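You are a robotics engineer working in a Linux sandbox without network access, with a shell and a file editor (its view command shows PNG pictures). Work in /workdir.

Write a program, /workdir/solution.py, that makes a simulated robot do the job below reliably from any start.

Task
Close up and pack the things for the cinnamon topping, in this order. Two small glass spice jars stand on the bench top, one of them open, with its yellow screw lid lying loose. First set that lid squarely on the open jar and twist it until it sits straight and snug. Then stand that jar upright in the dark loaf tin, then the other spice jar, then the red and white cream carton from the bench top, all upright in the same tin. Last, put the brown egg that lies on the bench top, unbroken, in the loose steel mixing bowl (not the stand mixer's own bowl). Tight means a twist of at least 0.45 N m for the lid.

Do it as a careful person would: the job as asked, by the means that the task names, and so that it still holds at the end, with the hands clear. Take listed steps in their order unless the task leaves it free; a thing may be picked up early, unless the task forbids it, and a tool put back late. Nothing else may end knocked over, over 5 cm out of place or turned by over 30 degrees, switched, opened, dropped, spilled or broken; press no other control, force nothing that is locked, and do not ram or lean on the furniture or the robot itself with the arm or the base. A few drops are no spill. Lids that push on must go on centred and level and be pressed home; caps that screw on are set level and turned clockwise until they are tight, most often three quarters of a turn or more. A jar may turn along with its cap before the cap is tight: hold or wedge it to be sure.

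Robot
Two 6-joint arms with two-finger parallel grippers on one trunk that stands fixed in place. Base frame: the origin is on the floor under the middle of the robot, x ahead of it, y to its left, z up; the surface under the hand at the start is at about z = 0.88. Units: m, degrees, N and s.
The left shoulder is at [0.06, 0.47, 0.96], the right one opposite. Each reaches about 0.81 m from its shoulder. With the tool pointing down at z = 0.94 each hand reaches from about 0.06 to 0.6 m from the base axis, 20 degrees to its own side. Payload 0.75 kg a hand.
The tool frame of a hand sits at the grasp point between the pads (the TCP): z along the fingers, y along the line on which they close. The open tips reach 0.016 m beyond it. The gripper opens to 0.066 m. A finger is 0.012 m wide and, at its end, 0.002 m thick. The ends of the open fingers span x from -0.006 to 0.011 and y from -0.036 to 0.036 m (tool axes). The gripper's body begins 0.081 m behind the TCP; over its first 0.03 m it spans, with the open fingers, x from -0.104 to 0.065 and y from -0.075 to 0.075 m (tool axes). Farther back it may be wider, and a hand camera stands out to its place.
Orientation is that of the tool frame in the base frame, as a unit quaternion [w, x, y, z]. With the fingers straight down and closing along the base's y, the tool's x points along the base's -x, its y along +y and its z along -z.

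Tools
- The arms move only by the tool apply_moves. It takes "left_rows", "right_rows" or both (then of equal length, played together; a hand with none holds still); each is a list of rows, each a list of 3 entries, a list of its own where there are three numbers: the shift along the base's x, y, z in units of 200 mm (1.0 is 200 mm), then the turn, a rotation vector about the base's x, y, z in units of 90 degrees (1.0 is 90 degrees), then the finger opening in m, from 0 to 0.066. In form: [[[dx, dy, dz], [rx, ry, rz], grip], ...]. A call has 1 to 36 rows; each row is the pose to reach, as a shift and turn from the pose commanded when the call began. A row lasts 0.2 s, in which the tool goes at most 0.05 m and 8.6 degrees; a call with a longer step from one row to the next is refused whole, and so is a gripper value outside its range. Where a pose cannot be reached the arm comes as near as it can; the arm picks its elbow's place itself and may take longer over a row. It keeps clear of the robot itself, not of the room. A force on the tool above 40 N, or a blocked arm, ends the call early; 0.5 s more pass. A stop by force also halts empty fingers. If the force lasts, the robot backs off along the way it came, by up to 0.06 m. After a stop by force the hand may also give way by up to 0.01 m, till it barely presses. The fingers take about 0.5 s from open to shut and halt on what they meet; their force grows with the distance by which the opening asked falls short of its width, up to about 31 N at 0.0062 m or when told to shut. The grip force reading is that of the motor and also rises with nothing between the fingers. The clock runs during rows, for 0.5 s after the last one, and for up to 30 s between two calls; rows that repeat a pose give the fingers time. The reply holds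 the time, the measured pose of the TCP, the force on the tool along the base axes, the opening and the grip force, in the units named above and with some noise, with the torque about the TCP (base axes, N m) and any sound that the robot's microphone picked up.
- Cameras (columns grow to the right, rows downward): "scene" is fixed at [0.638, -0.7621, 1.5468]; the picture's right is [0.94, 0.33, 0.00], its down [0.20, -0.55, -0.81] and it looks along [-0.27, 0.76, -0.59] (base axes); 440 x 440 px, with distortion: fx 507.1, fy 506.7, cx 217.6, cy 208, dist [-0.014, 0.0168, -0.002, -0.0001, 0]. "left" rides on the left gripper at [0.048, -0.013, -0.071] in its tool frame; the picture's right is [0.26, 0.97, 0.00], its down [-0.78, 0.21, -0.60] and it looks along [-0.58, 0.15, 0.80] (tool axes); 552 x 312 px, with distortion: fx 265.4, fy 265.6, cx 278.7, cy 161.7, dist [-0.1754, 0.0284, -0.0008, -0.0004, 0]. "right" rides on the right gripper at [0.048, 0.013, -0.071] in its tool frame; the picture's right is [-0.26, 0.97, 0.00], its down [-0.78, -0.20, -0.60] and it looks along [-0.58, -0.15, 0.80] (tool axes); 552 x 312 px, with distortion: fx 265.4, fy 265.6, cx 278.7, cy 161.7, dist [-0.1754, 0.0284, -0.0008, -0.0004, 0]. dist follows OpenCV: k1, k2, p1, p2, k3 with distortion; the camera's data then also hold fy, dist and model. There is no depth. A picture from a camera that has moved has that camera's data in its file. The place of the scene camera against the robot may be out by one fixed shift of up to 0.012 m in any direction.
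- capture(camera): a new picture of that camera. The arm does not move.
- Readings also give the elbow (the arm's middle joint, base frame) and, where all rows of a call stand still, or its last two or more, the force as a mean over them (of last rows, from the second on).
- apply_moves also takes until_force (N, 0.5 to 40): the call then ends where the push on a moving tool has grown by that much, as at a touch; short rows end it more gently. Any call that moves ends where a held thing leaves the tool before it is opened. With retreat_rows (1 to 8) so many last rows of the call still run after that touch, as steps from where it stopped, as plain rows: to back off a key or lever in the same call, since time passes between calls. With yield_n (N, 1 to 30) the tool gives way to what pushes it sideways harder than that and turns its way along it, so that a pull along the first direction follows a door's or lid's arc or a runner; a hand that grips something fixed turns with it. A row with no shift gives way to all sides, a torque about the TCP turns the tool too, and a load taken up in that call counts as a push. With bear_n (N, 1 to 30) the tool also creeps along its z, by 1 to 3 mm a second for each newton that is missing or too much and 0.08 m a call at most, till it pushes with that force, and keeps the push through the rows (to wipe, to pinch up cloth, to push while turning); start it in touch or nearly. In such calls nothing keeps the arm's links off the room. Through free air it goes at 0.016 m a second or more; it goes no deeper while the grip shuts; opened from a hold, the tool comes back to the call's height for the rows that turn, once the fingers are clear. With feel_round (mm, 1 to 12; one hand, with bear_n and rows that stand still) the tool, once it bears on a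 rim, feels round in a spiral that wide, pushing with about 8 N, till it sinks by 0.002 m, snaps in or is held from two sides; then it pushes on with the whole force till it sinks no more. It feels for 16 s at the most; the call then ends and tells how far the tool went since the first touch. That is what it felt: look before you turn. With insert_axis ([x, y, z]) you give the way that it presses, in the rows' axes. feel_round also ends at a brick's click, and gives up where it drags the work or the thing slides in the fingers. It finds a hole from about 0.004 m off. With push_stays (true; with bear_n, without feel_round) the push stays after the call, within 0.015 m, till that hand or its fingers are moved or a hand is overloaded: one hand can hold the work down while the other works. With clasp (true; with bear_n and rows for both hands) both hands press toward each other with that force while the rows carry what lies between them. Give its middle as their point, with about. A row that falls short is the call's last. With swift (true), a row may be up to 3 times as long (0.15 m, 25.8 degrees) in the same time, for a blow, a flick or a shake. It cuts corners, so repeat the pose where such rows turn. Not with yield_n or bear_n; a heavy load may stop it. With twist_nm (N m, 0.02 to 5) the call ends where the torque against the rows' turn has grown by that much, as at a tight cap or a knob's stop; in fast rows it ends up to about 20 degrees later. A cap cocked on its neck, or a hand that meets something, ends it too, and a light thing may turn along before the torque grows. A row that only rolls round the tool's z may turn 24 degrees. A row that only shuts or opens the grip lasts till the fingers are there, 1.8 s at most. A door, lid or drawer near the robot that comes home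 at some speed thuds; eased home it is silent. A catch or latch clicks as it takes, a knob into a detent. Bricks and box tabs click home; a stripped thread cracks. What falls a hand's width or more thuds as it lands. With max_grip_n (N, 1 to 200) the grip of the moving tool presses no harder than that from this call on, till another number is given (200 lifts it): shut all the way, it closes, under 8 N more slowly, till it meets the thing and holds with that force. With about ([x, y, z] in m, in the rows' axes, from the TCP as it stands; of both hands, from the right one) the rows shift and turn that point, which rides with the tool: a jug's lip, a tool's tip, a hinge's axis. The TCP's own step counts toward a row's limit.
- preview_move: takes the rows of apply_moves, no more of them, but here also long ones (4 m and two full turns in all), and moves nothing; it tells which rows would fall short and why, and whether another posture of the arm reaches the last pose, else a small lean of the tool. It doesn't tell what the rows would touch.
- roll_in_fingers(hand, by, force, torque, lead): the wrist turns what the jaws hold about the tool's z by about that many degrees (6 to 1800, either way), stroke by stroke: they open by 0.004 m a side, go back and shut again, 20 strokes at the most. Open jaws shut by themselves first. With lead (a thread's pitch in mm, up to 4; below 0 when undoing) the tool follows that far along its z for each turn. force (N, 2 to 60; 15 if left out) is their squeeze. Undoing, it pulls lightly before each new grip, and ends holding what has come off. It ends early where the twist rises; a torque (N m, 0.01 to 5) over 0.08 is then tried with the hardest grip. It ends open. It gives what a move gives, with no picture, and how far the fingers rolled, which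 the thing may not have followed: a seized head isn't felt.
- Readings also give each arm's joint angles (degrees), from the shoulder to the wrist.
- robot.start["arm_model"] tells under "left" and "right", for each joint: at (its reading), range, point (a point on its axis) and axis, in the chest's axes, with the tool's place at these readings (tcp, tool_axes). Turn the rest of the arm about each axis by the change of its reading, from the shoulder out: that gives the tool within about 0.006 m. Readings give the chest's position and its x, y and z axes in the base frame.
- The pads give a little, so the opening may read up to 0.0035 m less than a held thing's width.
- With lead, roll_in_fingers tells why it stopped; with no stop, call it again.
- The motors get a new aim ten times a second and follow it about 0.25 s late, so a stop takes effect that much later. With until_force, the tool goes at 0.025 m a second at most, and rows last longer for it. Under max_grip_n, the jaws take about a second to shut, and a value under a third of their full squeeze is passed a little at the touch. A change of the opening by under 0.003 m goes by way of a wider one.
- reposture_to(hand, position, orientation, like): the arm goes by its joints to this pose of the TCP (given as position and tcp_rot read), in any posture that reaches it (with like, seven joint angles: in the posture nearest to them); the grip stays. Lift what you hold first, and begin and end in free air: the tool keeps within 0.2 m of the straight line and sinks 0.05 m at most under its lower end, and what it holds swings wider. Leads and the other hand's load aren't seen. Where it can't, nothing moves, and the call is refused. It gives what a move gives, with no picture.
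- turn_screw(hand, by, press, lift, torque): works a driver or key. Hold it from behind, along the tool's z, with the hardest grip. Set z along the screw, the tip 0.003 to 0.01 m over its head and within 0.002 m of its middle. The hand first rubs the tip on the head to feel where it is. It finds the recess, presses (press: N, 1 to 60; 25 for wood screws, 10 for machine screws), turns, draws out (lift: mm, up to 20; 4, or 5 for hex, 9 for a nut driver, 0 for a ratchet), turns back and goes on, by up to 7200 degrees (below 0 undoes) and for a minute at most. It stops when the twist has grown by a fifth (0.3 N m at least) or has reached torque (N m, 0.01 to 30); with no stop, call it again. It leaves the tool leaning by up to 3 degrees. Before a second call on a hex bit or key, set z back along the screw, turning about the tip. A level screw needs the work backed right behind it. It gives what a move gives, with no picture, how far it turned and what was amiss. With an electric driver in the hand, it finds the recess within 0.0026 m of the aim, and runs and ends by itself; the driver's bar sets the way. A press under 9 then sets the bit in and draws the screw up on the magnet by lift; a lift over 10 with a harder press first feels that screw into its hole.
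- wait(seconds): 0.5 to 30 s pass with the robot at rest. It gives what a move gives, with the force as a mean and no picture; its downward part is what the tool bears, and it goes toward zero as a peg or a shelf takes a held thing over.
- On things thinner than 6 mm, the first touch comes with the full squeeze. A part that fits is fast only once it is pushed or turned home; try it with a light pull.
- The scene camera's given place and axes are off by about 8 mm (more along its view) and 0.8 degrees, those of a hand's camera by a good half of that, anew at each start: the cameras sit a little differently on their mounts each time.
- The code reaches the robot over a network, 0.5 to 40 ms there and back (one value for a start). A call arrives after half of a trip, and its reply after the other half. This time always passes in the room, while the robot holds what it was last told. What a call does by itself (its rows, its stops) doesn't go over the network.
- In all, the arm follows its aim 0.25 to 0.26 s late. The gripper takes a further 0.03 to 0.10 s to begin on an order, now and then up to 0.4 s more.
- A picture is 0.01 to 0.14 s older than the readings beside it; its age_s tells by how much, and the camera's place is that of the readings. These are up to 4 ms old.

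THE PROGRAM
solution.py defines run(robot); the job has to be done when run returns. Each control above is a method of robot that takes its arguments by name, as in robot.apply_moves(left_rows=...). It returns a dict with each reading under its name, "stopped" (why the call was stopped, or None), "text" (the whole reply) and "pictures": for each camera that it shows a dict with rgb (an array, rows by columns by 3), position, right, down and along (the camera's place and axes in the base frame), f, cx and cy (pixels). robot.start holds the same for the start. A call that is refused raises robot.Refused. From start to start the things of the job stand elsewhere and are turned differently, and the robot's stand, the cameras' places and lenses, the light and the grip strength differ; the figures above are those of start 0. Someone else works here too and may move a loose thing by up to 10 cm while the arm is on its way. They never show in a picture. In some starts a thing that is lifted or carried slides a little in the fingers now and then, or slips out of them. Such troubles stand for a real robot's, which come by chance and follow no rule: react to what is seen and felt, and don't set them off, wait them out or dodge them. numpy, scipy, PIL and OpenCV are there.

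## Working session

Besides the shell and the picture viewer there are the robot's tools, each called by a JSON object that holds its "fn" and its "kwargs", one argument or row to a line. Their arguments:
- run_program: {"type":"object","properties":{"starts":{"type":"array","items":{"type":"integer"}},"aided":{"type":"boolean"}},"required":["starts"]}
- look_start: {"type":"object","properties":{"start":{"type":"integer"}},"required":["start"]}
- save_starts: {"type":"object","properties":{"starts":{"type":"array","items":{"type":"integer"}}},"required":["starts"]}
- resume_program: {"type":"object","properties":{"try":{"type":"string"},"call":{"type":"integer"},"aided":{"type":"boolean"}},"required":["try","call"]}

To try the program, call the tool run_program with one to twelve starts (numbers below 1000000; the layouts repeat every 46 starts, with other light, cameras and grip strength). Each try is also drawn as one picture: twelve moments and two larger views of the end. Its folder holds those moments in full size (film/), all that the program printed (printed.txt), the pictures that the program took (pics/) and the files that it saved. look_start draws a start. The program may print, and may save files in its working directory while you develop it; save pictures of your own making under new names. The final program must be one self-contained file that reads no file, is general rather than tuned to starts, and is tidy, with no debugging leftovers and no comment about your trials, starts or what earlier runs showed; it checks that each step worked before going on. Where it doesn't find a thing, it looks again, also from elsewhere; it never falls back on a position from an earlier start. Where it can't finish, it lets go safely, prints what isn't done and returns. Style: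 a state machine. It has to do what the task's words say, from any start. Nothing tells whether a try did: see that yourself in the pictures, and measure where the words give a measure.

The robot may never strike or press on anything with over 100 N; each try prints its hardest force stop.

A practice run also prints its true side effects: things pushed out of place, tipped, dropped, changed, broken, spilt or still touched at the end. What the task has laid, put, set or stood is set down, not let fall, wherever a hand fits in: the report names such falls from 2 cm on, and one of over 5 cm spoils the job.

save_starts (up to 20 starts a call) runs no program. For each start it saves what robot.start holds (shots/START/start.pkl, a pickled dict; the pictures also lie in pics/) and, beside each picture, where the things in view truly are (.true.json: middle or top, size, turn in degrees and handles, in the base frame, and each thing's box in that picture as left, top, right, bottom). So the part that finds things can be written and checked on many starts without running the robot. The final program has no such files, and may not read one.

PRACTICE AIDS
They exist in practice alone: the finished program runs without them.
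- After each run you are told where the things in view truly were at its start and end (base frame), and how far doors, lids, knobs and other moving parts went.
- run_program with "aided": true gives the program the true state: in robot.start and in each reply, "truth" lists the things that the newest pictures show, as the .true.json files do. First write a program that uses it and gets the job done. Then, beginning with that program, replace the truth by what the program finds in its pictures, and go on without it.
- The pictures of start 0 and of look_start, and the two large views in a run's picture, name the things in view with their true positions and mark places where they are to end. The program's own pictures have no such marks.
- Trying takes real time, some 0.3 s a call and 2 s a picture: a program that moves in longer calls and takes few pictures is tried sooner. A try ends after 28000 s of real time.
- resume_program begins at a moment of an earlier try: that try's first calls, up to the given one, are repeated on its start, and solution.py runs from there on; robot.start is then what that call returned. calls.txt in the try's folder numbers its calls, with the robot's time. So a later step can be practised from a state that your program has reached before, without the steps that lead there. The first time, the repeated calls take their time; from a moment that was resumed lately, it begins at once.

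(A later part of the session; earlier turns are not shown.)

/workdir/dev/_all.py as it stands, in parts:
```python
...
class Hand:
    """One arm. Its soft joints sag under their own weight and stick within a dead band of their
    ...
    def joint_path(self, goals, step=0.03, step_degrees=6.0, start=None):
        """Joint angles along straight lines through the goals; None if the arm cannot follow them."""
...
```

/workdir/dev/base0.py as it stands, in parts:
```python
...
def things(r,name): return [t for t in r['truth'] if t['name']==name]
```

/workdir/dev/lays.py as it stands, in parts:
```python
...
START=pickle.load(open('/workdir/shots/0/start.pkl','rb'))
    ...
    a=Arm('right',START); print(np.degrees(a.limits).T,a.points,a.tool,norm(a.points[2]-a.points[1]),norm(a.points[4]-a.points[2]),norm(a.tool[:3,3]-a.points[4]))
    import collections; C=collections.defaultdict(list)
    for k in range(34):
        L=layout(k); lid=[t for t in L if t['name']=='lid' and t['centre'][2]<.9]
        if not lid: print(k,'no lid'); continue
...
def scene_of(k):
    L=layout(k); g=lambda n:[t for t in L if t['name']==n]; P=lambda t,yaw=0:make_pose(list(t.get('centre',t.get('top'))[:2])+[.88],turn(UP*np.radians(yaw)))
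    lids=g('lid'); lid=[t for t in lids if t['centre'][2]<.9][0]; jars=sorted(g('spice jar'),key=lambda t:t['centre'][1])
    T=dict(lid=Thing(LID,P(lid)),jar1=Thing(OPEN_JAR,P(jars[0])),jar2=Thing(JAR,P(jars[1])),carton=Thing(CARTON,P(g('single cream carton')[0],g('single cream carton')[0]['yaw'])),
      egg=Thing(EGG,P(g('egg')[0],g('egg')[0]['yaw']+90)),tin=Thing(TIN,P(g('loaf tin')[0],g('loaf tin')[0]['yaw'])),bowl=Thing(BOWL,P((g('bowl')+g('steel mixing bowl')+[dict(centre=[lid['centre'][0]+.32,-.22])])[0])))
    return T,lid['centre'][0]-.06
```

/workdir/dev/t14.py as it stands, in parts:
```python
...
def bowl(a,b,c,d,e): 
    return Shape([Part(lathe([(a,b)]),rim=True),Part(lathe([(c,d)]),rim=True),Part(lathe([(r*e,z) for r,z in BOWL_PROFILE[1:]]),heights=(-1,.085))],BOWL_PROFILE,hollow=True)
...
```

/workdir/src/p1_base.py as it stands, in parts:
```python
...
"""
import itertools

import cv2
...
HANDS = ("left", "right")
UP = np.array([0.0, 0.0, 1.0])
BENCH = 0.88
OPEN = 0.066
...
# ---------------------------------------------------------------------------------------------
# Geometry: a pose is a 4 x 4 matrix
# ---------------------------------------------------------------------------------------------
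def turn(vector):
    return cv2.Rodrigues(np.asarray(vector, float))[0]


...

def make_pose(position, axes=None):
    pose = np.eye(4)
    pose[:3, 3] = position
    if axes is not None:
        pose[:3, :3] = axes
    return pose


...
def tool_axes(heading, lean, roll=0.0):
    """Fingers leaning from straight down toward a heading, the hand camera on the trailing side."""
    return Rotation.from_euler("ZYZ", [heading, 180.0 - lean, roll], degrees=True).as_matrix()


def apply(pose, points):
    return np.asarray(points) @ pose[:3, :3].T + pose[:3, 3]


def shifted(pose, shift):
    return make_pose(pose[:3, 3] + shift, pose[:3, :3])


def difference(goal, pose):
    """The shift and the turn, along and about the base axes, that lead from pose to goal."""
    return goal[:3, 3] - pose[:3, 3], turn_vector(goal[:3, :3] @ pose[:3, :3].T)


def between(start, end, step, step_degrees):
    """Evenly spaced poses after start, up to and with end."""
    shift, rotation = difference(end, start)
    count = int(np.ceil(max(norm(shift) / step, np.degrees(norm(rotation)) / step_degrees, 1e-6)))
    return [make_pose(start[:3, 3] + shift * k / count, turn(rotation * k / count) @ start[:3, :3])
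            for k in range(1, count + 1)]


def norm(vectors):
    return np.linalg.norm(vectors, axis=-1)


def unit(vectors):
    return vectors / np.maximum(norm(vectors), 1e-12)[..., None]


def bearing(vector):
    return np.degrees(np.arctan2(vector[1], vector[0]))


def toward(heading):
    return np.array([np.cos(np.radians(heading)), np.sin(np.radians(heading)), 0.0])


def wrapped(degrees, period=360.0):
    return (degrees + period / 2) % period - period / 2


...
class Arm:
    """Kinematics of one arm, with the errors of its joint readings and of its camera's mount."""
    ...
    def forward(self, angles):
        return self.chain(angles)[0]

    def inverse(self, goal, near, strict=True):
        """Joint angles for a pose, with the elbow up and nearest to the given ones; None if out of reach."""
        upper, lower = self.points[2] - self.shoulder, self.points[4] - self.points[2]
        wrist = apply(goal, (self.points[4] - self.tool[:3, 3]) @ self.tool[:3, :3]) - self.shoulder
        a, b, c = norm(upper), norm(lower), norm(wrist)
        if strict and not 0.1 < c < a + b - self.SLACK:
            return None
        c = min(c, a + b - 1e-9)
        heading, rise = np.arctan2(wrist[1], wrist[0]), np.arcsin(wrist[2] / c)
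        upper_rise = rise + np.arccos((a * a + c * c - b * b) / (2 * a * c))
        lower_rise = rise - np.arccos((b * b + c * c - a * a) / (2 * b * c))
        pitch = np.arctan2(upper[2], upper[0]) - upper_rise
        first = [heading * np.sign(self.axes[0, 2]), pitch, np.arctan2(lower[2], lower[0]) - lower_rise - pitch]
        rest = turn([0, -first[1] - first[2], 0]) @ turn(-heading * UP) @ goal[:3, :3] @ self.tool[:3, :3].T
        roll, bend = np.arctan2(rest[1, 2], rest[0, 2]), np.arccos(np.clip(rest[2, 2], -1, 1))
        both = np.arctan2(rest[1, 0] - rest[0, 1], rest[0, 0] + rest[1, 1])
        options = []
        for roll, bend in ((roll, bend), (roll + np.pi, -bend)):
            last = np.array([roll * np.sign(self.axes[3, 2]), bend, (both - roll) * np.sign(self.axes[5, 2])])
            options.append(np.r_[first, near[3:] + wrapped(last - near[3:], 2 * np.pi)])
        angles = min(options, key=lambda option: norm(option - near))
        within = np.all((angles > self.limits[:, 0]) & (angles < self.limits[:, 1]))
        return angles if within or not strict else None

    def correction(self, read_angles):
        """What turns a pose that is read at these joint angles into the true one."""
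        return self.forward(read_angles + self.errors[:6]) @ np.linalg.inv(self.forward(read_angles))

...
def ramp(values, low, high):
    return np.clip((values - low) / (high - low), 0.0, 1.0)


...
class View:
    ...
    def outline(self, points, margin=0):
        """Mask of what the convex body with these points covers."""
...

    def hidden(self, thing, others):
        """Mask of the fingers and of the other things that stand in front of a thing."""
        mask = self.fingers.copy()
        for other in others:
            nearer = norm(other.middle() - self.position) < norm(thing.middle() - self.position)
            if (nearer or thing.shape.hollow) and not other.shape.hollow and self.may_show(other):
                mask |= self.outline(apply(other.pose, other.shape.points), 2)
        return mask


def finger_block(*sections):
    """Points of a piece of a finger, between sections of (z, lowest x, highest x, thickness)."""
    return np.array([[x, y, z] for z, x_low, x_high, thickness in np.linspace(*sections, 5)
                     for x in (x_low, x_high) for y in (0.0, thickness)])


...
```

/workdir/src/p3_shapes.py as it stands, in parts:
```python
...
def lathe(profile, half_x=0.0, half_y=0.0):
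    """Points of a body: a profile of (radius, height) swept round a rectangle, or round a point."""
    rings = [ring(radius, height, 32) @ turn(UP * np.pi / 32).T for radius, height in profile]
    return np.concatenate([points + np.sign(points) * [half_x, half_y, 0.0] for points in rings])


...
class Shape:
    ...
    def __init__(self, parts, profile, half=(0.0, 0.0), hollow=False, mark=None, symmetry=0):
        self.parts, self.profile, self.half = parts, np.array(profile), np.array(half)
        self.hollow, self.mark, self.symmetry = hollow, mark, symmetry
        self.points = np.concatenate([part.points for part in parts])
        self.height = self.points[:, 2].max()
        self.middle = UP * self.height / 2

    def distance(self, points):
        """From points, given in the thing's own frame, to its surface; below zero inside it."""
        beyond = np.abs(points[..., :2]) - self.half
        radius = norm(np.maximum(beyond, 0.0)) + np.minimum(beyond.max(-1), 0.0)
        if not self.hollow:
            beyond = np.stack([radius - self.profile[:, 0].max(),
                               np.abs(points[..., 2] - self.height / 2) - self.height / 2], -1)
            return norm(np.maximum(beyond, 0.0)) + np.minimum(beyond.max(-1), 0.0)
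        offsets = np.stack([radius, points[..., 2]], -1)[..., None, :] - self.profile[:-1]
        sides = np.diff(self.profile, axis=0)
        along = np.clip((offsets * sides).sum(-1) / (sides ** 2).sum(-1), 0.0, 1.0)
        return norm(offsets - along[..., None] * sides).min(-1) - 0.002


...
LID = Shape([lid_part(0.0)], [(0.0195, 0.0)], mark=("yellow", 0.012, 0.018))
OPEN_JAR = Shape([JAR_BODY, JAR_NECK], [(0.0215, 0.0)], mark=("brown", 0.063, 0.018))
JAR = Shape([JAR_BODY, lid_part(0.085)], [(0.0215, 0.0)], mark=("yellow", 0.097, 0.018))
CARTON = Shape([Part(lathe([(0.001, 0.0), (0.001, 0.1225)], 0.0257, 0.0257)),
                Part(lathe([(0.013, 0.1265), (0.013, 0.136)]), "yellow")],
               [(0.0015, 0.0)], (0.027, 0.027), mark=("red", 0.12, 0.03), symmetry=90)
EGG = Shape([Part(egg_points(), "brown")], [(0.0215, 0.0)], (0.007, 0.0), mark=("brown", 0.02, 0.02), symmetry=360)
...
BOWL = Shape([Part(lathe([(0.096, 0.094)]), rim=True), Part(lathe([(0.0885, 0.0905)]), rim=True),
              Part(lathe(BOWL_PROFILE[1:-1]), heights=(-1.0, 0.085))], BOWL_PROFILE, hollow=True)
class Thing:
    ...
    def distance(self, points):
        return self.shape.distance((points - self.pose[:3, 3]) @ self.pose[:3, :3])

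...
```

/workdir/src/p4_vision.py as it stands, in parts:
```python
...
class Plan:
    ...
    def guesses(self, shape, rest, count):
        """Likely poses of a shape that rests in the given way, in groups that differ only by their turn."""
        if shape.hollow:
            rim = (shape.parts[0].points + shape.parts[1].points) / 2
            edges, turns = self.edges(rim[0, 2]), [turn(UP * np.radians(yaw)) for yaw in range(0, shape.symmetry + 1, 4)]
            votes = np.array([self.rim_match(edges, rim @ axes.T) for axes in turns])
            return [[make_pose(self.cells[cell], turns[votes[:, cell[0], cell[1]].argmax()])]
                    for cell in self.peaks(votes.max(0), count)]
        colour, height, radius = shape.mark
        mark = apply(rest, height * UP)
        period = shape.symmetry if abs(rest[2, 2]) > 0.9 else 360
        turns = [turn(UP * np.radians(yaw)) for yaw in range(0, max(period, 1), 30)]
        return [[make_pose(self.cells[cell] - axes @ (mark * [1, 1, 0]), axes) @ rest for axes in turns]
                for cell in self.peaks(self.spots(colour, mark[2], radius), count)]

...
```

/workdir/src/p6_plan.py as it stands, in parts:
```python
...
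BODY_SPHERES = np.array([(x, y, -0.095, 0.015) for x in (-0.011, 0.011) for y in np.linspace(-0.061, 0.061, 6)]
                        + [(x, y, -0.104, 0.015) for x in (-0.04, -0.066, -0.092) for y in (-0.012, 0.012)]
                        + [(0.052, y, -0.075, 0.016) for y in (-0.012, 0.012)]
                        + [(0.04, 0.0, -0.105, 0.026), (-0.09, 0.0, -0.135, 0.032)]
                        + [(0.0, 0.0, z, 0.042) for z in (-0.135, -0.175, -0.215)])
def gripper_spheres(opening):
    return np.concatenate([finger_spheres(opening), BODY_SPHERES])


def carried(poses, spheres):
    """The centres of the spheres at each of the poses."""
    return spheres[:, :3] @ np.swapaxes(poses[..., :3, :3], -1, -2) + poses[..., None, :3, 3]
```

```bash
cd /workdir/dev; python3 - <<'E'
p='/workdir/src/p1_base.py'; s=open(p).read()
a=s.index("    def inverse(self, goal"); b=s.index("    def correction(self")
s=s[:a]+'''    def postures(self, goals):
        """Joint angles for poses, with the elbow up, and how much further the arm could stretch there."""
        upper, lower = self.points[2] - self.shoulder, self.points[4] - self.points[2]
        axes = goals[..., :3, :3] @ self.tool[:3, :3].T
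        wrist = goals[..., :3, 3] + axes @ (self.points[4] - self.tool[:3, 3]) - self.shoulder
        a, b = norm(upper), norm(lower)
        c = np.clip(norm(wrist), 0.1, a + b - 1e-9)
        heading, rise = np.arctan2(wrist[..., 1], wrist[..., 0]), np.arcsin(unit(wrist)[..., 2])
        pitch = np.arctan2(upper[2], upper[0]) - rise - np.arccos((a * a + c * c - b * b) / (2 * a * c))
        forearm = np.arctan2(lower[2], lower[0]) - rise + np.arccos((b * b + c * c - a * a) / (2 * b * c))
        rest = Rotation.from_euler("YZ", -np.stack([forearm, heading], -1)).as_matrix() @ axes
        roll, bend = np.arctan2(rest[..., 1, 2], rest[..., 0, 2]), np.arccos(np.clip(rest[..., 2, 2], -1, 1))
        spin = np.arctan2(rest[..., 1, 0] - rest[..., 0, 1], rest[..., 0, 0] + rest[..., 1, 1]) - roll
        angles = np.stack([heading, pitch, forearm - pitch, roll, bend, wrapped(spin, 2 * np.pi)], -1)
        return angles * np.sign(self.axes.sum(1)), a + b - norm(wrist)

    def inverse(self, goal, near, strict=True):
        """The joint angles for a pose that are nearest to the given ones; None if it is out of reach."""
        angles, spare = self.postures(goal)
        flipped = angles * [1, 1, 1, 1, -1, 1] + [0, 0, 0, np.pi, 0, np.pi]
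        angles = near + min((wrapped(option - near, 2 * np.pi) for option in (angles, flipped)), key=norm)
        return angles if not strict or (spare > self.SLACK and self.leeway(angles) > 0) else None

    def leeway(self, angles):
        """How near the joints come to their limits."""
        return np.minimum(angles - self.limits[:, 0], self.limits[:, 1] - angles).min(-1)

'''+s[b:]
s=s.replace('''def make_pose(position, axes=None):
    pose = np.eye(4)
    pose[:3, 3] = position
    if axes is not None:
        pose[:3, :3] = axes
    return pose
''','''def make_pose(position, axes=np.eye(3)):
    pose = np.zeros(np.broadcast_shapes(np.shape(position)[:-1], np.shape(axes)[:-2]) + (4, 4))
    pose[..., :3, :3], pose[..., :3, 3], pose[..., 3, 3] = axes, position, 1.0
    return pose
''')
s=s.replace('''    return make_pose(pose[:3, 3] + shift, pose[:3, :3])
''','''    return make_pose(pose[..., :3, 3] + shift, pose[..., :3, :3])


def backed(tool, distance):
    return shifted(tool, -distance * tool[..., :3, 2])


def yawed(degrees):
    return turn(UP * np.radians(degrees))
''')
s=s.replace("# Geometry: a pose is a 4 x 4 matrix","# Geometry: a pose is a 4 x 4 matrix, and many helpers also take stacks of them")
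open(p,'w').write(s)

p='/workdir/src/p4_vision.py'; s=open(p).read()
s=s.replace("turn(UP * np.radians(yaw))","yawed(yaw)")
open(p,'w').write(s)

p='/workdir/src/p3_shapes.py'; s=open(p).read()
s=s.replace('''        self.middle = UP * self.height / 2
''','''        self.middle = UP * self.height / 2
        levels = np.linspace(0.0, self.height, int(self.height / 0.016) + 2)
        radii = np.interp(levels, self.profile[:, 1], self.profile[:, 0])
        skin = lathe(zip(radii, levels), *half)[::2]
        self.skin = np.c_[skin, np.zeros(len(skin))]
''')
open(p,'w').write(s)

p='/workdir/src/p6_plan.py'; s=open(p).read()
s+='''

def penalty(gap, wanted):
    return np.where(gap < 0.002, np.inf, 10 * ramp(gap, wanted, 0.0) ** 3)


def strain(arm, tools):
    """The cost of holding the tool at each of the poses, and the joint angles there."""
    angles, spare = arm.postures(tools)
    leeway, bend = np.degrees(arm.leeway(angles)), np.degrees(angles[..., 4])
    cost = (3 * ramp(spare, 0.11, 0.005) ** 2 + 2 * ramp(leeway, 15, 0) ** 2 + 2 * ramp(bend, 28, 10) ** 2
            + 0.2 * (angles[..., 3] / 1.6) ** 2 + 0.2 * (angles[..., 5] / 1.6) ** 2)
    return np.where((spare > 0.008) & (leeway > 2) & (bend > 10), cost, np.inf), angles


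class Room:
    """What is known of the bench and of the things on it."""

    LEDGE = 0.045

    def __init__(self):
        self.things, self.bench, self.edge = {}, BENCH, 0.25

    def others(self, *names):
        return [thing for name, thing in self.things.items() if name not in names]

    def above_bench(self, points):
        """How far points are from the bench, and from the robot's ledge that lies before and below it."""
        height = points[..., 2] - self.bench
        beside = np.hypot(np.maximum(self.edge - points[..., 0], 0.0), np.maximum(height, 0.0))
        return np.minimum(np.where(beside > 0, beside, height), height + self.LEDGE)

    def gaps(self, poses, spheres, skip=(), bench=True):
        """For each obstacle, how near the spheres come to it at each of the poses."""
        centres = carried(poses, spheres)
        distances = [thing.distance(centres) for thing in self.others(*skip)]
        distances.append(self.above_bench(centres) if bench else np.ones(centres.shape[:-1]))
        return np.array([(distance - spheres[:, 3]).min(-1) for distance in distances])

    def crowding(self, pose_sets, spheres, skip=(), bench=True, wanted=0.02):
        """The cost of nearness to obstacles, for each series of poses that runs through the sets."""
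        return penalty(np.min([self.gaps(poses, spheres, skip, bench) for poses in pose_sets], 0), wanted).sum(0)

    def exposure(self, tools):
        """The cost of taking the hand's body low over the bench, or far back, where other gear stands."""
        centres = carried(tools, BODY_SPHERES)
        low = (centres[..., 2] - BODY_SPHERES[:, 3]).min(-1) - self.bench
        back = (centres[..., 0] + BODY_SPHERES[:, 3]).max(-1) - np.maximum(self.edge + 0.26, tools[..., 0, 3] + 0.04)
        return 2 * ramp(low, 0.05, 0.02) + 3 * ramp(back, 0.0, 0.08)


# ---------------------------------------------------------------------------------------------
# Planning grasps and ways
# ---------------------------------------------------------------------------------------------

class Grip:
    """The ways to hold a thing, each a tool pose in its frame with a cost, and the fingers' settings."""

    def __init__(self, options, width, force=200.0, stand_off=0.075):
        self.poses, self.costs = (np.array(column) for column in zip(*options))
        self.width, self.force, self.stand_off = width, force, stand_off
        self.before, self.after = min(width + 0.022, OPEN), min(width + 0.013, OPEN)


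def side_grasps(heights, headings, leans):
    return [(make_pose(height * UP, tool_axes(heading, lean, roll)), 25 * (height - heights[0]) + (lean / 50) ** 2)
            for height in heights for heading in headings for lean in leans for roll in (0, 180)
            if lean or not roll]


def egg_grasps():
    return [(make_pose([-0.003, 0.0, 0.0255 - 0.00005 * lean], tool_axes(side + skew, lean, roll)),
             (skew / 18) ** 2 + (lean / 25) ** 2)
            for side in (0, 180) for skew in range(-30, 31, 10) for lean in (0, 12, 24, 36) for roll in (0, 180)]


def rim_grasps():
    return [(make_pose(0.089 * toward(place) + 0.088 * UP,
                       tool_axes(place + 180, slope, roll) @ turn([0.0, np.radians(lean), 0.0])),
             ((slope - 14) / 10) ** 2 + (lean / 35) ** 2)
            for place in AROUND for slope in (14, 20, 26) for roll in (-90, 90) for lean in range(-45, 46, 15)]


AROUND = range(0, 360, 15)
JAR_GRIP = Grip(side_grasps((0.055, 0.068), AROUND, (0, 15, 30, 45, 60)), 0.041)
GRIPS = {OPEN_JAR: JAR_GRIP, JAR: JAR_GRIP,
         LID: Grip(side_grasps((0.022,), AROUND, (0,)), 0.0375, stand_off=0.06),
         CARTON: Grip(side_grasps((0.078, 0.092, 0.105), range(0, 360, 90), (0, 15, 30, 45, 60)), 0.054),
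         EGG: Grip(egg_grasps(), 0.041, force=10.0, stand_off=0.07),
         BOWL: Grip(rim_grasps(), 0.004, force=12.0, stand_off=0.05)}


class Transfer:
    """A hand, its grasp in the thing's frame, the pose that the thing is to get, and the carrying height."""

    def __init__(self, cost, hand, grasp, goal=None, level=None):
        self.cost, self.hand, self.grasp, self.goal, self.level = cost, hand, grasp, goal, level


def at_level(pose, level):
    return shifted(pose, (level - pose[2, 3]) * UP)


def pick_costs(room, hand, name):
    """The cost of each way for the hand to pick the thing."""
    thing = room.things[name]
    grip = GRIPS[thing.shape]
    tools = thing.pose @ grip.poses
    costs = grip.costs + strain(hand.arm, tools)[0] + 0.3 * strain(hand.arm, backed(tools, grip.stand_off))[0]
    costs[tools[:, 2, 2] > -0.45] = np.inf
    near = np.isfinite(costs)
    way_in = [backed(tools[near], share * grip.stand_off) for share in (0.0, 0.3, 0.6, 1.0)]
    own_gap = (thing.distance(carried(way_in[0], BODY_SPHERES)) - BODY_SPHERES[:, 3]).min(-1)
    costs[near] += (room.crowding(way_in, gripper_spheres(grip.before), [name]) + penalty(own_gap, 0.02)
                    + room.exposure(way_in[0]))
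    return costs


def place_costs(room, hand, name, tools):
    """The cost of letting go at each of the poses, many of which may be alike, and the joint angles there."""
    _, first, inverse = np.unique(np.round(tools, 4).reshape(len(tools), 16) + 0.0, True, True, axis=0)
    tools = tools[first]
    costs, angles = strain(hand.arm, tools)
    costs += 0.5 * strain(hand.arm, shifted(tools, 0.02 * UP))[0]
    near = np.isfinite(costs)
    way_out = [shifted(tools[near], rise * UP) for rise in (0.0, 0.025)]
    spheres = gripper_spheres(GRIPS[room.things[name].shape].after)
    costs[near] += room.crowding(way_out, spheres, [name]) + room.exposure(way_out[0])
    return costs[inverse.ravel()], angles[inverse.ravel()]


def carrying_level(room, hand, name, grasp, start, end, angles):
    """The lowest height of the tool at which it gets the thing from start to end; None if there is none."""
    shape = room.things[name].shape
    load = np.c_[apply(np.linalg.inv(grasp), shape.skin[:, :3]), shape.skin[:, 3]]
    spheres = np.concatenate([gripper_spheres(GRIPS[shape].width), load])
    for rise in (0.0,) if shape.hollow else np.arange(0.016, 0.2, 0.012):
        level = max(start[2, 3] - 0.016, end[2, 3]) + rise
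        ends = at_level(start, max(level, start[2, 3])), at_level(end, level)
        across = np.array([ends[0]] + between(*ends, 0.015, 8.0))
        if room.gaps(across, spheres, [name], not shape.hollow).min() > 0.0125:
            return level if hand.joint_path([*ends, end], start=angles) is not None else None
    return None


def plan_transfer(room, hands, name, goals, goal_costs, grasp=None):
    """The cheapest way to get the thing to one of the goals, by any grasp or by the one it is held in."""
    thing, plans = room.things[name], []
    for hand in hands:
        grasps = GRIPS[thing.shape].poses if grasp is None else grasp[None]
        picks = pick_costs(room, hand, name) if grasp is None else np.zeros(1)
        pairs = np.argwhere(np.isfinite(picks[:, None] + goal_costs))
        if not len(pairs):
            continue
        starts, ends = thing.pose @ grasps[pairs[:, 0]], goals[pairs[:, 1]] @ grasps[pairs[:, 0]]
        before, (places, after) = hand.arm.postures(starts)[0], place_costs(room, hand, name, ends)
        costs = picks[pairs[:, 0]] + goal_costs[pairs[:, 1]] + places + 0.4 * (after - before)[:, 5] ** 2
        best = np.inf
        for k in np.argsort(costs)[:60]:
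            if costs[k] + 0.5 >= best or not np.isfinite(costs[k]):
                break
            level = carrying_level(room, hand, name, grasps[pairs[k, 0]], starts[k], ends[k], before[k])
            if level is not None:
                cost = costs[k] + 12 * (level - ends[k][2, 3])
                plans.append(Transfer(cost, hand, grasps[pairs[k, 0]], goals[pairs[k, 1]], level))
                best = min(best, cost - 12 * 0.07)
    return min(plans, key=lambda plan: plan.cost, default=None)


def standing_goals(room, name, places, costs, yaw=0.0, count=4, skip=()):
    """Upright poses of the thing, turned in every way, at the cheapest of the places where it has room."""
    skin = room.things[name].shape.skin
    goals = make_pose(np.asarray(places)[:, None], np.array([yawed(yaw + step) for step in AROUND]))
    costs = np.asarray(costs)[:, None] + room.crowding([goals], skin[skin[:, 2] > 0.012], [name, *skip], False)
    best = np.argsort(costs.min(1))[:count]
    return goals[best].reshape(-1, 4, 4), costs[best].ravel()


def tin_goals(room, name):
    """Places in the tin. They are filled from the end that lies to the right and far from the robot."""
    tin = room.things["tin"].pose
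    along = tin[:3, 0] * np.sign(tin[:3, 0] @ [-0.5, 1.0, 0.0])
    steps = np.arange(-0.078, 0.079, 0.006)
    costs = np.minimum(np.abs(steps - TIN_SLOTS[name]), 0.04) * 150
    return standing_goals(room, name, tin[:3, 3] + steps[:, None] * along + FLOOR * UP, costs, bearing(along))


def hold_options(room, holder, places):
    """For each place of the open jar, the cheapest level grasp from off the bench's edge, and its cost."""
    axes = np.array([tool_axes(heading, 90) for heading in range(-50, -9, 5)])
    tools = make_pose(places[:, None] + HOLD_HEIGHT * UP, axes)
    way_in = [backed(tools, distance) for distance in (0.0, 0.03, HOLD_BACK)]
    costs = (strain(holder.arm, tools.reshape(-1, 4, 4))[0].reshape(len(places), -1)
             + room.crowding(way_in, gripper_spheres(OPEN), ["open jar", "lid"]))
    return tools[np.arange(len(places)), costs.argmin(1)], costs.min(1)


def capping_costs(room, holder, turner, places):
    """How well the jar can be held and its lid be turned at each of the places."""
    spare = turner.arm.postures(make_pose(places + 0.125 * UP, tool_axes(0, 0)))[1]
    return (hold_options(room, holder, places)[1] + np.where(spare > 0.01, 8 * ramp(spare, 0.1, 0.01) ** 2, np.inf)
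            + 6 * ramp(places[:, 0] - room.edge, 0.04, 0.02))


def capping_goals(room, holder, turner):
    places = np.array([[room.edge + depth, y, room.bench] for depth in (0.036, 0.044) for y in np.arange(-0.3, 0.05, 0.015)])
    lid_distance = norm(places - room.things["lid"].pose[:3, 3])
    costs = capping_costs(room, holder, turner, places) + 6 * ramp(lid_distance, 0.11, 0.05) ** 2
    return standing_goals(room, "open jar", places, costs, count=6)


def plan_egg_release(room, hand, egg_in_tool, bowl):
    """The cheapest tool pose at which the egg is at the bottom of the bowl, or nearly: (pose, drop, cost)."""
    heading = bearing(bowl.pose[:3, 3] - hand.arm.shoulder)
    axes = np.array([tool_axes(heading + side, lean, roll) for side in (-15, 0, 15) for lean in range(0, 49, 3)
                     for roll in (-165, -150, -20, 0, 20, 150, 165)])
    spots = np.array([(nearer, drop) for nearer in (0.0, 0.008, 0.016) for drop in (0.0, 0.005, 0.01, 0.015, 0.03)])
    middles = bowl.pose[:3, 3] - spots[:, :1] * toward(heading) + (FLOOR + 0.0215 + spots[:, 1:]) * UP
    tools = make_pose(middles[:, None] - axes @ egg_in_tool, axes).reshape(-1, 4, 4)
    drops = np.repeat(spots[:, 1], len(axes))
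    costs = strain(hand.arm, tools)[0] + 400 * drops
    near, spheres = np.isfinite(costs), gripper_spheres(GRIPS[EGG].after)
    costs[near] += penalty((bowl.distance(carried(tools[near], spheres)) - spheres[:, 3]).min(-1), 0.012)
    best = costs.argmin()
    return tools[best], drops[best], costs[best]


def plan_swing(room, hand, goal, spheres, skip=()):
    """A path of joint angles to a pose: the arm rises from its shoulder, swings across and sinks again."""
    def lifted(angles, height):
        while angles[1] > hand.arm.limits[1, 0] + 0.05:
            if (carried(hand.arm.forward(angles), spheres)[:, 2] - spheres[:, 3]).min() > room.bench + height:
                break
            angles = angles - [0.0, 0.02, 0.0, 0.0, 0.0, 0.0]
        return angles

    def leg(one, other):
        return np.linspace(one, other, int(np.abs((other - one) * [2, 2, 2, 1, 1, 1]).max() / 0.12) + 2)

    start, (end, spare) = hand.angles(), hand.arm.postures(goal)
    if spare < Arm.SLACK or hand.arm.leeway(end) < 0:
        return None
    for height in (0.125, 0.16, 0.2, 0.25):
        across = leg(lifted(start, height), lifted(end, height))
        gaps = room.gaps(np.array([hand.arm.forward(angles) for angles in across]), spheres, skip)
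        if gaps[:-1].min(initial=1.0) > 0.024 and gaps[-1].min() > 0.07:
            return np.concatenate([leg(start, across[0]), across[1:], leg(across[-1], end)[1:]])
    return None
'''
s=s.replace('''AROUND = range(0, 360, 15)
''','''AROUND = range(0, 360, 15)
FLOOR = 0.004
HOLD_HEIGHT, HOLD_BACK = 0.042, 0.06
TIN_SLOTS = {"open jar": -0.072, "other jar": -0.006, "carton": 0.066}
''')
open(p,'w').write(s)
E
cat > t19.py <<'E'
from lays import *
class FR: start=START
def mk(k):
    T,e=scene_of(k); room=Room(); room.edge=e; T['open jar']=T.pop('jar1'); T['other jar']=T.pop('jar2'); room.things=T
    return room
rd=dict(START); H={n:Hand(FR,n,rd) for n in HANDS}; L,R=H['left'],H['right']
def desc(room,name,p):
    if p is None: return f'{name}: NONE'
    th=room.things[name]; a=th.pose@p.grasp; b=p.goal@p.grasp; S=gripper_spheres(GRIPS[th.shape].after)
    lean=np.degrees(np.arccos(-a[2,2])); sp=min(p.hand.arm.postures(a)[1],p.hand.arm.postures(at_level(b,p.level))[1])
    return f"{name[:5]} {p.hand.name[0]} c{p.cost:.1f} L{lean:.0f}{'r' if a[2,0]>.01 else ''} h{p.grasp[2,3]*1000:.0f} up{(p.level-b[2,3])*1000:.0f} g{room.gaps(a,S,[name],False).min()*1000:.0f}/{room.gaps(b,S,[name],False).min()*1000:.0f} s{sp*1000:.0f}"
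if __name__=='__main__':
  for k in (map(int,sys.argv[1:]) if sys.argv[1:] else range(34)):
    room=mk(k); t0=time.time(); out=[]
    p=plan_transfer(room,H.values(),'open jar',*capping_goals(room,L,R)); out.append(desc(room,'open jar',p))
    if p:
        room.things['open jar'].pose=p.goal; t,c=hold_options(room,L,p.goal[None,:3,3]); out.append(f'spot {p.goal[0,3]-room.edge:.3f},{p.goal[1,3]:.2f} h{bearing(t[0,:3,2]):.0f} c{c[0]:.1f}')
        p=plan_transfer(room,[R],'lid',*standing_goals(room,'lid',[p.goal[:3,3]+.089*UP],[0],skip=['open jar'])); out.append(desc(room,'lid',p))
    del room.things['lid']; room.things['open jar'].shape=JAR
    for n in TIN_SLOTS:
        p=plan_transfer(room,H.values(),n,*tin_goals(room,n)); out.append(desc(room,n,p))
        if p: room.things[n].pose=p.goal
    c=pick_costs(room,R,'egg').min(); t,d,c2=plan_egg_release(room,R,np.array([0,0,.005]),room.things['bowl'])
    out.append(f"egg {c:.1f} d{norm((room.things['bowl'].pose[:3,3]-R.arm.shoulder)[:2]):.3f} drop{d} c{c2:.1f}")
    print(k,f'{time.time()-t0:.0f}s',' | '.join(out),flush=True)
E
python3 t19.py
```

```text
0 3s open  r c5.5 L15 h55 up88 g27/23 s91 | spot 0.044,-0.03 h-10 c1.4 | lid r c9.7 L0 h22 up28 g21/4 s44 | open  r c2.5 L30 h68 up88 g24/16 s75 | other l c2.1 L30 h68 up88 g66/16 s62 | carto l c2.3 L15 h78 up88 g174/18 s46 | egg 1.5 d0.630 drop0.0 c4.3
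1 3s open  r c5.7 L0 h55 up64 g15/39 s69 | spot 0.036,-0.04 h-10 c0.7 | lid r c9.7 L0 h22 up28 g13/4 s59 | open  r c2.4 L30 h68 up88 g49/16 s76 | other l c2.8 L30 h68 up88 g30/16 s36 | carto l c2.9 L30 h78 up88 g102/18 s52 | egg 1.3 d0.622 drop0.0 c3.3
2 3s open  r c2.8 L15 h55 up16 g37/74 s96 | spot 0.036,-0.12 h-20 c1.1 | lid r c9.1 L0 h22 up28 g17/4 s72 | open  l c3.5 L45 h68 up88 g62/18 s87 | other l c1.4 L15 h55 up88 g32/16 s98 | carto l c2.3 L15 h78 up88 g56/18 s97 | egg 1.2 d0.622 drop0.0 c3.3
3 3s open  r c6.3 L15 h55 up16 g25/23 s96 | spot 0.036,-0.13 h-20 c1.9 | lid r c11.0 L0 h22 up28 g11/4 s86 | open  r c4.3 L30 h68 up88 g30/16 s13 | other l c2.6 L30 h68 up88 g81/16 s40 | carto l c3.6 L30 h78 up88 g208/18 s41 | egg 1.4 d0.668 drop0.01 c9.0
4 3s open  r c4.5 L0 h55 up16 g79/72 s140 | spot 0.036,-0.16 h-25 c2.9 | lid r c8.5 L0 h22 up28 g23/4 s113 | open  r c2.8 L30 h68 up88 g117/16 s46 | other l c2.3 L30 h68 up88 g21/16 s71 | carto l c2.7 L15 h78 up88 g77/18 s44 | egg 2.8 d0.622 drop0.0 c3.3
5 3s open  r c4.9 L15 h55 up40 g98/44 s113 | spot 0.044,-0.03 h-10 c1.4 | lid r c9.7 L0 h22 up28 g22/4 s44 | open  r c2.4 L30 h68 up88 g44/16 s76 | other l c3.7 L30 h68 up88 g23/16 s36 | carto l c3.1 L30 h78 up88 g94/18 s52 | egg 2.4 d0.622 drop0.0 c3.3
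6 3s open  r c4.5 L0 h55 up16 g58/72 s171 | spot 0.036,-0.16 h-25 c2.9 | lid r c8.5 L0 h22 up28 g23/4 s113 | open  r c3.7 L30 h68 up88 g86/16 s22 | other l c1.5 L15 h55 up88 g55/16 s69 | carto l c2.2 L15 h78 up88 g77/18 s76 | egg 1.2 d0.625 drop0.0 c3.5
7 3s open  r c4.9 L30 h55 up88 g70/23 s152 | spot 0.044,-0.07 h-10 c1.5 | lid r c9.3 L0 h22 up28 g17/4 s55 | open  r c2.5 L30 h68 up88 g21/16 s79 | other r c5.4 L30r h68 up88 g18/17 s26 | carto l c3.7 L45 h78 up88 g98/17 s45 | egg 1.4 d0.717 drop0.0 cinf
8 3s open  r c4.6 L0 h55 up16 g39/65 s120 | spot 0.036,-0.16 h-25 c2.9 | lid r c8.5 L0 h22 up28 g23/4 s113 | open  r c2.9 L30 h68 up88 g110/16 s46 | other l c2.1 L30 h68 up88 g19/16 s71 | carto l c3.0 L15 h78 up88 g122/18 s44 | egg 2.0 d0.622 drop0.0 c3.3
9 3s open  r c5.4 L15 h55 up76 g61/17 s95 | spot 0.044,-0.03 h-10 c1.4 | lid r c9.7 L0 h22 up28 g22/4 s44 | open  l c3.0 L30 h68 up88 g18/16 s63 | other l c1.5 L15 h55 up88 g26/16 s64 | carto l c2.5 L15 h78 up88 g52/18 s82 | egg 1.3 d0.610 drop0.0 c2.7
10 3s open  r c6.0 L15 h55 up16 g23/42 s140 | spot 0.036,-0.15 h-25 c3.1 | lid r c10.8 L0 h22 up28 g15/4 s56 | open  l c5.3 L45 h68 up88 g74/13 s32 | other l c2.0 L30 h68 up88 g51/16 s77 | carto l c2.4 L15 h78 up88 g193/18 s52 | egg 1.4 d0.715 drop0.0 cinf
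11 3s open  r c7.3 L15 h55 up40 g46/42 s105 | spot 0.036,-0.04 h-10 c0.7 | lid r c10.7 L0 h22 up28 g13/4 s37 | open  r c3.0 L30 h68 up88 g52/16 s42 | other l c5.2 L45r h68 up88 g27/16 s55 | carto l c4.0 L45 h78 up88 g212/17 s51 | egg 2.2 d0.668 drop0.01 c9.0
12 2s open  r c5.0 L0 h55 up16 g92/65 s152 | spot 0.036,-0.16 h-25 c3.3 | lid r c8.7 L0 h22 up28 g23/4 s86 | open  r c4.2 L30 h68 up88 g117/16 s13 | other l c2.6 L30 h68 up88 g45/16 s40 | carto l c3.9 L30 h78 up88 g112/18 s41 | egg 3.5 d0.736 drop0.0 cinf
13 3s open  r c5.1 L0 h55 up16 g65/65 s110 | spot 0.036,-0.16 h-25 c3.3 | lid r c8.7 L0 h22 up28 g23/4 s86 | open  r c4.2 L30 h68 up88 g117/16 s13 | other l c2.6 L30 h68 up88 g69/16 s40 | carto l c3.3 L30 h78 up88 g84/18 s41 | egg 1.9 d0.668 drop0.01 c9.0
14 3s open  r c4.9 L15 h55 up40 g86/44 s113 | spot 0.044,-0.03 h-10 c1.4 | lid r c9.7 L0 h22 up28 g22/4 s44 | open  r c2.4 L30 h68 up88 g44/16 s76 | other l c2.8 L30 h68 up88 g129/16 s36 | carto l c3.7 L30 h78 up88 g104/18 s52 | egg 3.3 d0.578 drop0.0 c1.6
15 3s open  r c3.0 L15 h55 up16 g29/81 s97 | spot 0.036,-0.12 h-20 c1.3 | lid r c10.1 L0 h22 up28 g17/4 s47 | open  l c3.9 L45 h68 up88 g64/13 s61 | other l c2.1 L30 h68 up88 g51/16 s70 | carto l c3.0 L30 h78 up88 g119/18 s62 | egg 3.4 d0.668 drop0.01 c9.0
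16 3s open  r c2.7 L0 h55 up16 g115/76 s121 | spot 0.036,-0.12 h-20 c1.3 | lid r c10.1 L0 h22 up28 g17/4 s47 | open  l c3.9 L45 h68 up88 g64/13 s61 | other l c2.0 L30 h68 up88 g54/16 s70 | carto l c3.2 L30r h78 up88 g175/18 s62 | egg 3.1 d0.683 drop0.01 c12.8
17 3s open  r c5.8 L0 h55 up16 g87/54 s111 | spot 0.036,-0.15 h-25 c3.1 | lid r c11.0 L0 h22 up28 g15/4 s56 | open  r c5.8 L45r h68 up88 g88/13 s21 | other l c4.2 L30 h68 up88 g23/16 s7 | carto l c4.5 L45 h78 up88 g129/17 s32 | egg 4.5 d0.715 drop0.0 cinf
18 3s open  r c7.3 L15 h55 up40 g106/42 s105 | spot 0.036,-0.04 h-10 c0.7 | lid r c10.7 L0 h22 up28 g13/4 s37 | open  r c3.0 L30 h68 up88 g52/16 s42 | other l c4.4 L30 h68 up88 g17/16 s8 | carto l c4.1 L45r h78 up88 g126/18 s51 | egg inf d0.668 drop0.01 c9.0
19 3s open  r c4.9 L15 h55 up40 g23/41 s112 | spot 0.044,-0.03 h-10 c1.4 | lid r c9.7 L0 h22 up28 g22/4 s44 | open  r c2.4 L30 h68 up88 g44/16 s76 | other l c2.8 L30 h68 up88 g55/16 s36 | carto l c3.0 L30 h78 up88 g143/18 s52 | egg 1.2 d0.622 drop0.0 c3.3
20 3s open  r c4.5 L0 h55 up16 g76/72 s181 | spot 0.036,-0.16 h-25 c2.9 | lid r c8.5 L0 h22 up28 g23/4 s113 | open  r c2.8 L30 h68 up88 g117/16 s46 | other l c2.0 L30 h68 up88 g51/16 s71 | carto l c2.7 L15 h78 up88 g102/18 s44 | egg 1.5 d0.688 drop0.03 c16.0
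21 4s open  r c7.3 L15 h55 up40 g60/42 s105 | spot 0.036,-0.04 h-10 c0.7 | lid r c10.7 L0 h22 up28 g13/4 s37 | open  r c3.0 L30 h68 up88 g52/16 s42 | other l c4.1 L45 h68 up88 g65/13 s41 | carto l c4.0 L45 h78 up88 g199/17 s51 | egg 1.2 d0.668 drop0.01 c9.0
22 3s open  r c5.0 L0 h55 up16 g44/65 s139 | spot 0.036,-0.16 h-25 c3.3 | lid r c8.7 L0 h22 up28 g23/4 s86 | open  r c4.2 L30 h68 up88 g117/16 s13 | other l c2.6 L30 h68 up88 g90/16 s40 | carto l c3.5 L30 h78 up88 g40/18 s41 | egg 1.2 d0.668 drop0.01 c9.0
23 3s open  r c5.0 L0 h55 up16 g41/65 s118 | spot 0.036,-0.16 h-25 c3.3 | lid r c8.7 L0 h22 up28 g23/4 s86 | open  r c4.2 L30 h68 up88 g108/16 s13 | other l c2.6 L30 h68 up88 g28/16 s40 | carto l c3.4 L30 h78 up88 g66/18 s41 | egg 1.2 d0.668 drop0.01 c9.0
24 3s open  r c4.9 L15 h55 up40 g67/44 s113 | spot 0.044,-0.03 h-10 c1.4 | lid r c9.7 L0 h22 up28 g22/4 s44 | open  r c2.5 L30 h68 up88 g41/16 s76 | other l c2.8 L30 h68 up88 g61/16 s36 | carto l c3.0 L30 h78 up88 g117/18 s52 | egg 2.3 d0.636 drop0.0 c5.0
25 3s open  r c2.8 L15 h55 up16 g48/67 s154 | spot 0.036,-0.12 h-20 c1.3 | lid r c10.1 L0 h22 up28 g17/4 s47 | open  l c3.9 L45 h68 up88 g64/13 s61 | other l c2.1 L30 h68 up88 g47/16 s70 | carto l c2.9 L30 h78 up88 g193/18 s62 | egg 1.6 d0.604 drop0.0 c2.5
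26 3s open  r c5.1 L15 h55 up16 g52/63 s129 | spot 0.036,-0.16 h-25 c3.3 | lid r c8.7 L0 h22 up28 g23/4 s86 | open  r c4.2 L30 h68 up88 g117/16 s13 | other l c2.6 L30 h68 up88 g26/16 s40 | carto l c3.9 L30 h78 up88 g118/18 s41 | egg 1.5 d0.668 drop0.01 c9.0
27 2s open  r c6.2 L30 h55 up16 g48/50 s113 | spot 0.036,-0.15 h-25 c3.1 | lid r c11.0 L0 h22 up28 g15/4 s56 | open  r c5.8 L45r h68 up88 g77/13 s21 | other l c4.3 L30 h68 up88 g19/16 s7 | carto l c4.7 L45r h78 up88 g48/18 s32 | egg 1.2 d0.738 drop0.0 cinf
28 2s open  r c11.8 L30 h55 up88 g57/43 s109 | spot 0.036,-0.04 h-10 c0.8 | lid r c12.6 L0 h22 up28 g13/4 s11 | open  r c4.6 L45r h68 up88 g38/13 s46 | other l c6.4 L45r h68 up88 g25/16 s26 | carto l c5.6 L45 h78 up88 g126/17 s12 | egg 1.3 d0.676 drop0.01 c12.4
29 3s open  r c4.9 L15 h55 up40 g24/44 s113 | spot 0.044,-0.03 h-10 c1.4 | lid r c9.7 L0 h22 up28 g22/4 s44 | open  r c2.4 L30 h68 up88 g44/16 s76 | other l c2.8 L30 h68 up88 g70/16 s36 | carto l c3.2 L30 h78 up88 g146/18 s52 | egg 1.4 d0.673 drop0.01 c12.2
30 3s open  r c5.0 L0 h55 up16 g91/65 s152 | spot 0.036,-0.16 h-25 c3.3 | lid r c8.7 L0 h22 up28 g23/4 s86 | open  r c4.2 L30 h68 up88 g117/16 s13 | other l c2.6 L30 h68 up88 g57/16 s40 | carto l c4.3 L30 h78 up88 g142/18 s41 | egg 3.1 d0.668 drop0.01 c9.0
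31 3s open  r c7.3 L15 h55 up40 g29/42 s105 | spot 0.036,-0.04 h-10 c0.7 | lid r c10.7 L0 h22 up28 g13/4 s37 | open  r c3.0 L30 h68 up88 g52/16 s42 | other l c4.0 L45 h68 up88 g56/13 s41 | carto l c4.7 L30 h78 up88 g170/17 s31 | egg 1.9 d0.668 drop0.01 c9.0
32 3s open  r c5.0 L0 h55 up16 g23/21 s134 | spot 0.036,-0.16 h-25 c3.3 | lid r c8.7 L0 h22 up28 g23/4 s86 | open  r c4.2 L30 h68 up88 g25/16 s13 | other l c2.6 L30 h68 up88 g119/16 s40 | carto l c3.3 L30 h78 up88 g197/18 s41 | egg 1.2 d0.596 drop0.0 c2.1
33 3s open  r c4.7 L15 h55 up16 g20/49 s121 | spot 0.044,-0.03 h-10 c1.4 | lid r c9.7 L0 h22 up28 g22/4 s44 | open  r c2.5 L30 h68 up88 g41/16 s76 | other l c4.3 L30 h68 up88 g19/16 s36 | carto l c3.2 L30 h78 up88 g177/18 s52 | egg 2.9 d0.622 drop0.0 c3.3
```

```bash
cd /workdir/dev; python3 - <<'E'
p='/workdir/src/p1_base.py'; s=open(p).read()
a=s.index("    def hidden(self, thing, others):"); b=s.index("def finger_block")
s=s[:a]+'''    def hidden(self, thing, others):
        """Mask of the fingers and of the other things that stand in front of a thing."""
        mask = self.fingers.copy()
        for other in filter(self.may_show, others):
            points = apply(other.pose, other.shape.points)
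            if other.holds(thing):
                mask |= self.outline(points) & ~self.outline(apply(other.pose, other.shape.parts[1].points))
            elif thing.holds(other) or norm(other.middle() - self.position) < norm(thing.middle() - self.position):
                mask |= self.outline(points, 2) & (thing.pose[2, 3] < points[:, 2].max() - 0.015)
        return mask


'''+s[b:]
open(p,'w').write(s)

p='/workdir/src/p3_shapes.py'; s=open(p).read()
s+='''
    def holds(self, other):
        """Whether this is a vessel with the other thing in it."""
        x, y, z = np.abs((other.middle() - self.pose[:3, 3]) @ self.pose[:3, :3])
        beyond = norm(np.maximum([x, y] - self.shape.half, 0.0))
        return self.shape.hollow and beyond < 0.7 * self.shape.profile[-1, 0] and z < other.shape.height / 2 + 0.04
'''
open(p,'w').write(s)

p='/workdir/src/p6_plan.py'; s=open(p).read()
s=s.replace("for skew in range(-30, 31, 10) for lean in (0, 12, 24, 36)","for skew in range(-60, 61, 10) for lean in (0, 12, 24, 36, 48)").replace("(skew / 18) ** 2","(skew / 22) ** 2")
a=s.index("class Transfer:"); b=s.index("def at_level")
s=s[:a]+'''class Transfer:
    """A hand, its grasp in the thing's frame, the pose that the thing is to get, and the tool's way there."""

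    def __init__(self, cost, hand, grasp, goal=None, way=None):
        self.cost, self.hand, self.grasp, self.goal, self.way = cost, hand, grasp, goal, way


'''+s[b:]
a=s.index("def carrying_level"); b=s.index("def standing_goals")
s=s[:a]+'''def loaded_spheres(shape, grasp):
    """The gripper and the thing that it holds."""
    load = np.c_[apply(np.linalg.inv(grasp), shape.skin[:, :3]), shape.skin[:, 3]]
    return np.concatenate([gripper_spheres(GRIPS[shape].width), load])


def carrying_way(room, hand, name, grasp, start, end, angles):
    """The lowest way, straight or round a corner, from over the start to over the end; None if there is none."""
    shape = room.things[name].shape
    spheres, middle = loaded_spheres(shape, grasp), between(start, end, 1.0, 1e9)[0]
    middle = make_pose(middle[:3, 3], turn(difference(end, start)[1] / 2) @ start[:3, :3])
    corners = [[], [shifted(middle, [start[0, 3] - end[0, 3], 0, 0])], [shifted(middle, [0, start[1, 3] - end[1, 3], 0])]]
    for rise in (0.0,) if shape.hollow else (0.016, 0.034, 0.06, 0.086, 0.1, 0.12, 0.155, 0.19):
        level = max(start[2, 3], end[2, 3] + rise, start[2, 3] + rise - (room.things[name].foot() - room.bench))
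        for corner in corners:
            way = [at_level(pose, level) for pose in (start, *corner, end)]
            across = np.array([pose for leg in zip(way, way[1:]) for pose in between(*leg, 0.015, 8.0)])
            if room.gaps(across, spheres, [name], not shape.hollow).min() > 0.011:
                return way if hand.joint_path([*way, end], start=angles) is not None else None
    return None


def plan_transfer(room, hands, name, goals, goal_costs, grasp=None):
    """The cheapest way to get the thing to one of the goals, by any grasp or by the one it is held in."""
    thing, plans = room.things[name], []
    for hand in hands:
        grasps = GRIPS[thing.shape].poses if grasp is None else grasp[None]
        picks = pick_costs(room, hand, name) if grasp is None else np.zeros(1)
        used, aimed = np.nonzero(np.isfinite(picks[:, None] + goal_costs))
        if not len(used):
            continue
        starts, ends = thing.pose @ grasps[used], goals[aimed] @ grasps[used]
        before, (places, after) = hand.arm.postures(starts)[0], place_costs(room, hand, name, ends)
        costs = (picks[used] + goal_costs[aimed] + places + 0.4 * (after - before)[:, 5] ** 2
                 + 8 * norm(ends[:, :3, 3] - starts[:, :3, 3]))
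        tries = collections.Counter()
        for k in np.argsort(costs)[:np.isfinite(costs).sum()][:2000]:
            place = tuple(goals[aimed[k], :3, 3])
            if tries[place] < 8:
                way = carrying_way(room, hand, name, grasps[used[k]], starts[k], ends[k], before[k])
                tries[place] += 8 if way else 1
                if way:
                    cost = costs[k] + 40 * (way[-1][2, 3] - ends[k, 2, 3])
                    plans.append(Transfer(cost, hand, grasps[used[k]], goals[aimed[k]], way))
    return min(plans, key=lambda plan: plan.cost, default=None)


'''+s[b:]
s=s.replace('''    spheres, middle = loaded_spheres(shape, grasp), between(start, end, 1.0, 1e9)[0]
    middle = make_pose(middle[:3, 3], turn(difference(end, start)[1] / 2) @ start[:3, :3])
''','''    spheres = loaded_spheres(shape, grasp)
    middle = make_pose(end[:3, 3], turn(difference(end, start)[1] / 2) @ start[:3, :3])
''')
s=s.replace('''def plan_egg_release(''','''def bench_goals(room, name):
    """Free places on the front of the bench."""
    places = np.array([[room.edge + depth, y, room.bench] for depth in (0.05, 0.08, 0.11) for y in np.arange(-0.36, 0.37, 0.03)])
    return standing_goals(room, name, places, 5 * norm(places - room.things[name].middle()), count=6)


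def bowl_goals(room, places, costs):
    """The bowl slid to those of the places where it has room."""
    bowl = room.things["bowl"]
    goals = make_pose(places, bowl.pose[:3, :3])
    return goals, costs + room.crowding([goals], bowl.shape.skin, room.within("bowl"), False)


def plan_egg_release(''')
s=s.replace('''    def above_bench(self''','''    def within(self, name):
        """The names of a thing and of what is in it."""
        return [name] + [other for other, thing in self.things.items() if self.things[name].holds(thing)]

    def above_bench(self''')
s=s.replace("room.gaps(across, spheres, [name], not shape.hollow)","room.gaps(across, spheres, room.within(name), not shape.hollow)")
open(p,'w').write(s)

p='/workdir/src/p3_shapes.py'; s=open(p).read()
s=s.replace('''    def distance(self, points):
        return self.shape''','''    def foot(self):
        return apply(self.pose, self.shape.points)[:, 2].min()

    def distance(self, points):
        return self.shape''')
open(p,'w').write(s)
p='/workdir/src/p1_base.py'; s=open(p).read()
s=s.replace("import itertools\n","import collections\nimport itertools\n")
open(p,'w').write(s)
s=open('t19.py').read().replace("at_level(b,p.level)","p.way[-1]").replace("up{(p.level-b[2,3])*1000:.0f}","up{(p.way[-1][2,3]-b[2,3])*1000:.0f}{'v' if len(p.way)>2 else ''}")
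open('t19.py','w').write(s)
E
python3 t19.py 0 1 7 9 18 28 | cut -c1-330
```

```text
0 4s open  r c7.2 L15 h55 up34v g27/23 s116 | spot 0.044,-0.03 h-10 c1.4 | lid r c11.7 L0 h22 up34 g21/4 s42 | open  r c5.9 L30 h68 up86 g24/16 s76 | other l c6.2 L30 h68 up86 g66/16 s63 | carto l c6.9 L15 h78 up86 g174/18 s47 | egg 1.5 d0.630 drop0.0 c4.3
1 4s open  r c8.9 L0 h55 up60 g15/39 s70 | spot 0.036,-0.04 h-10 c0.7 | lid r c11.7 L0 h22 up34 g13/4 s57 | open  r c6.1 L30 h68 up86 g49/16 s77 | other l c6.2 L30 h68 up86 g30/16 s37 | carto l c6.8 L30 h78 up86 g102/18 s53 | egg 1.3 d0.622 drop0.0 c3.3
7 5s open  r c8.5 L30 h55 up60v g70/23 s156 | spot 0.044,-0.07 h-10 c1.5 | lid r c11.4 L0 h22 up34 g17/4 s52 | open  r c5.8 L30 h68 up86 g21/16 s80 | other r c8.9 L30r h68 up86 g18/17 s27 | carto l c7.7 L45 h78 up86 g98/17 s46 | egg 1.4 d0.717 drop0.0 cinf
9 4s open  r c7.6 L15 h55 up34 g61/17 s113 | spot 0.044,-0.03 h-10 c1.4 | lid r c11.7 L0 h22 up34 g22/4 s42 | open  l c6.3 L30 h68 up86 g18/16 s64 | other l c5.1 L15 h55 up86 g26/16 s65 | carto l c6.1 L15 h78 up86 g52/18 s83 | egg 1.3 d0.610 drop0.0 c2.7
18 3s open  r c10.4 L15 h55 up34 g106/42 s108 | spot 0.036,-0.04 h-10 c0.7 | lid r c12.7 L0 h22 up34 g13/4 s34 | open  r c6.6 L30 h68 up86 g52/16 s43 | other l c8.2 L30 h68 up86 g17/16 s9 | carto l c8.4 L45r h78 up86 g126/18 s52 | egg inf d0.668 drop0.01 c9.0
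28 3s open  r c13.2 L30 h55 up16 g57/38 s132 | spot 0.036,-0.18 h-30 c6.2 | lid r c12.7 L0 h22 up34 g11/4 s91 | open  r c8.5 L45r h68 up86 g29/13 s46 | other l c10.5 L45r h68 up86 g25/16 s27 | carto l c9.9 L45 h78 up86 g126/17 s12 | egg 1.3 d0.676 drop0.01 c12.4
```

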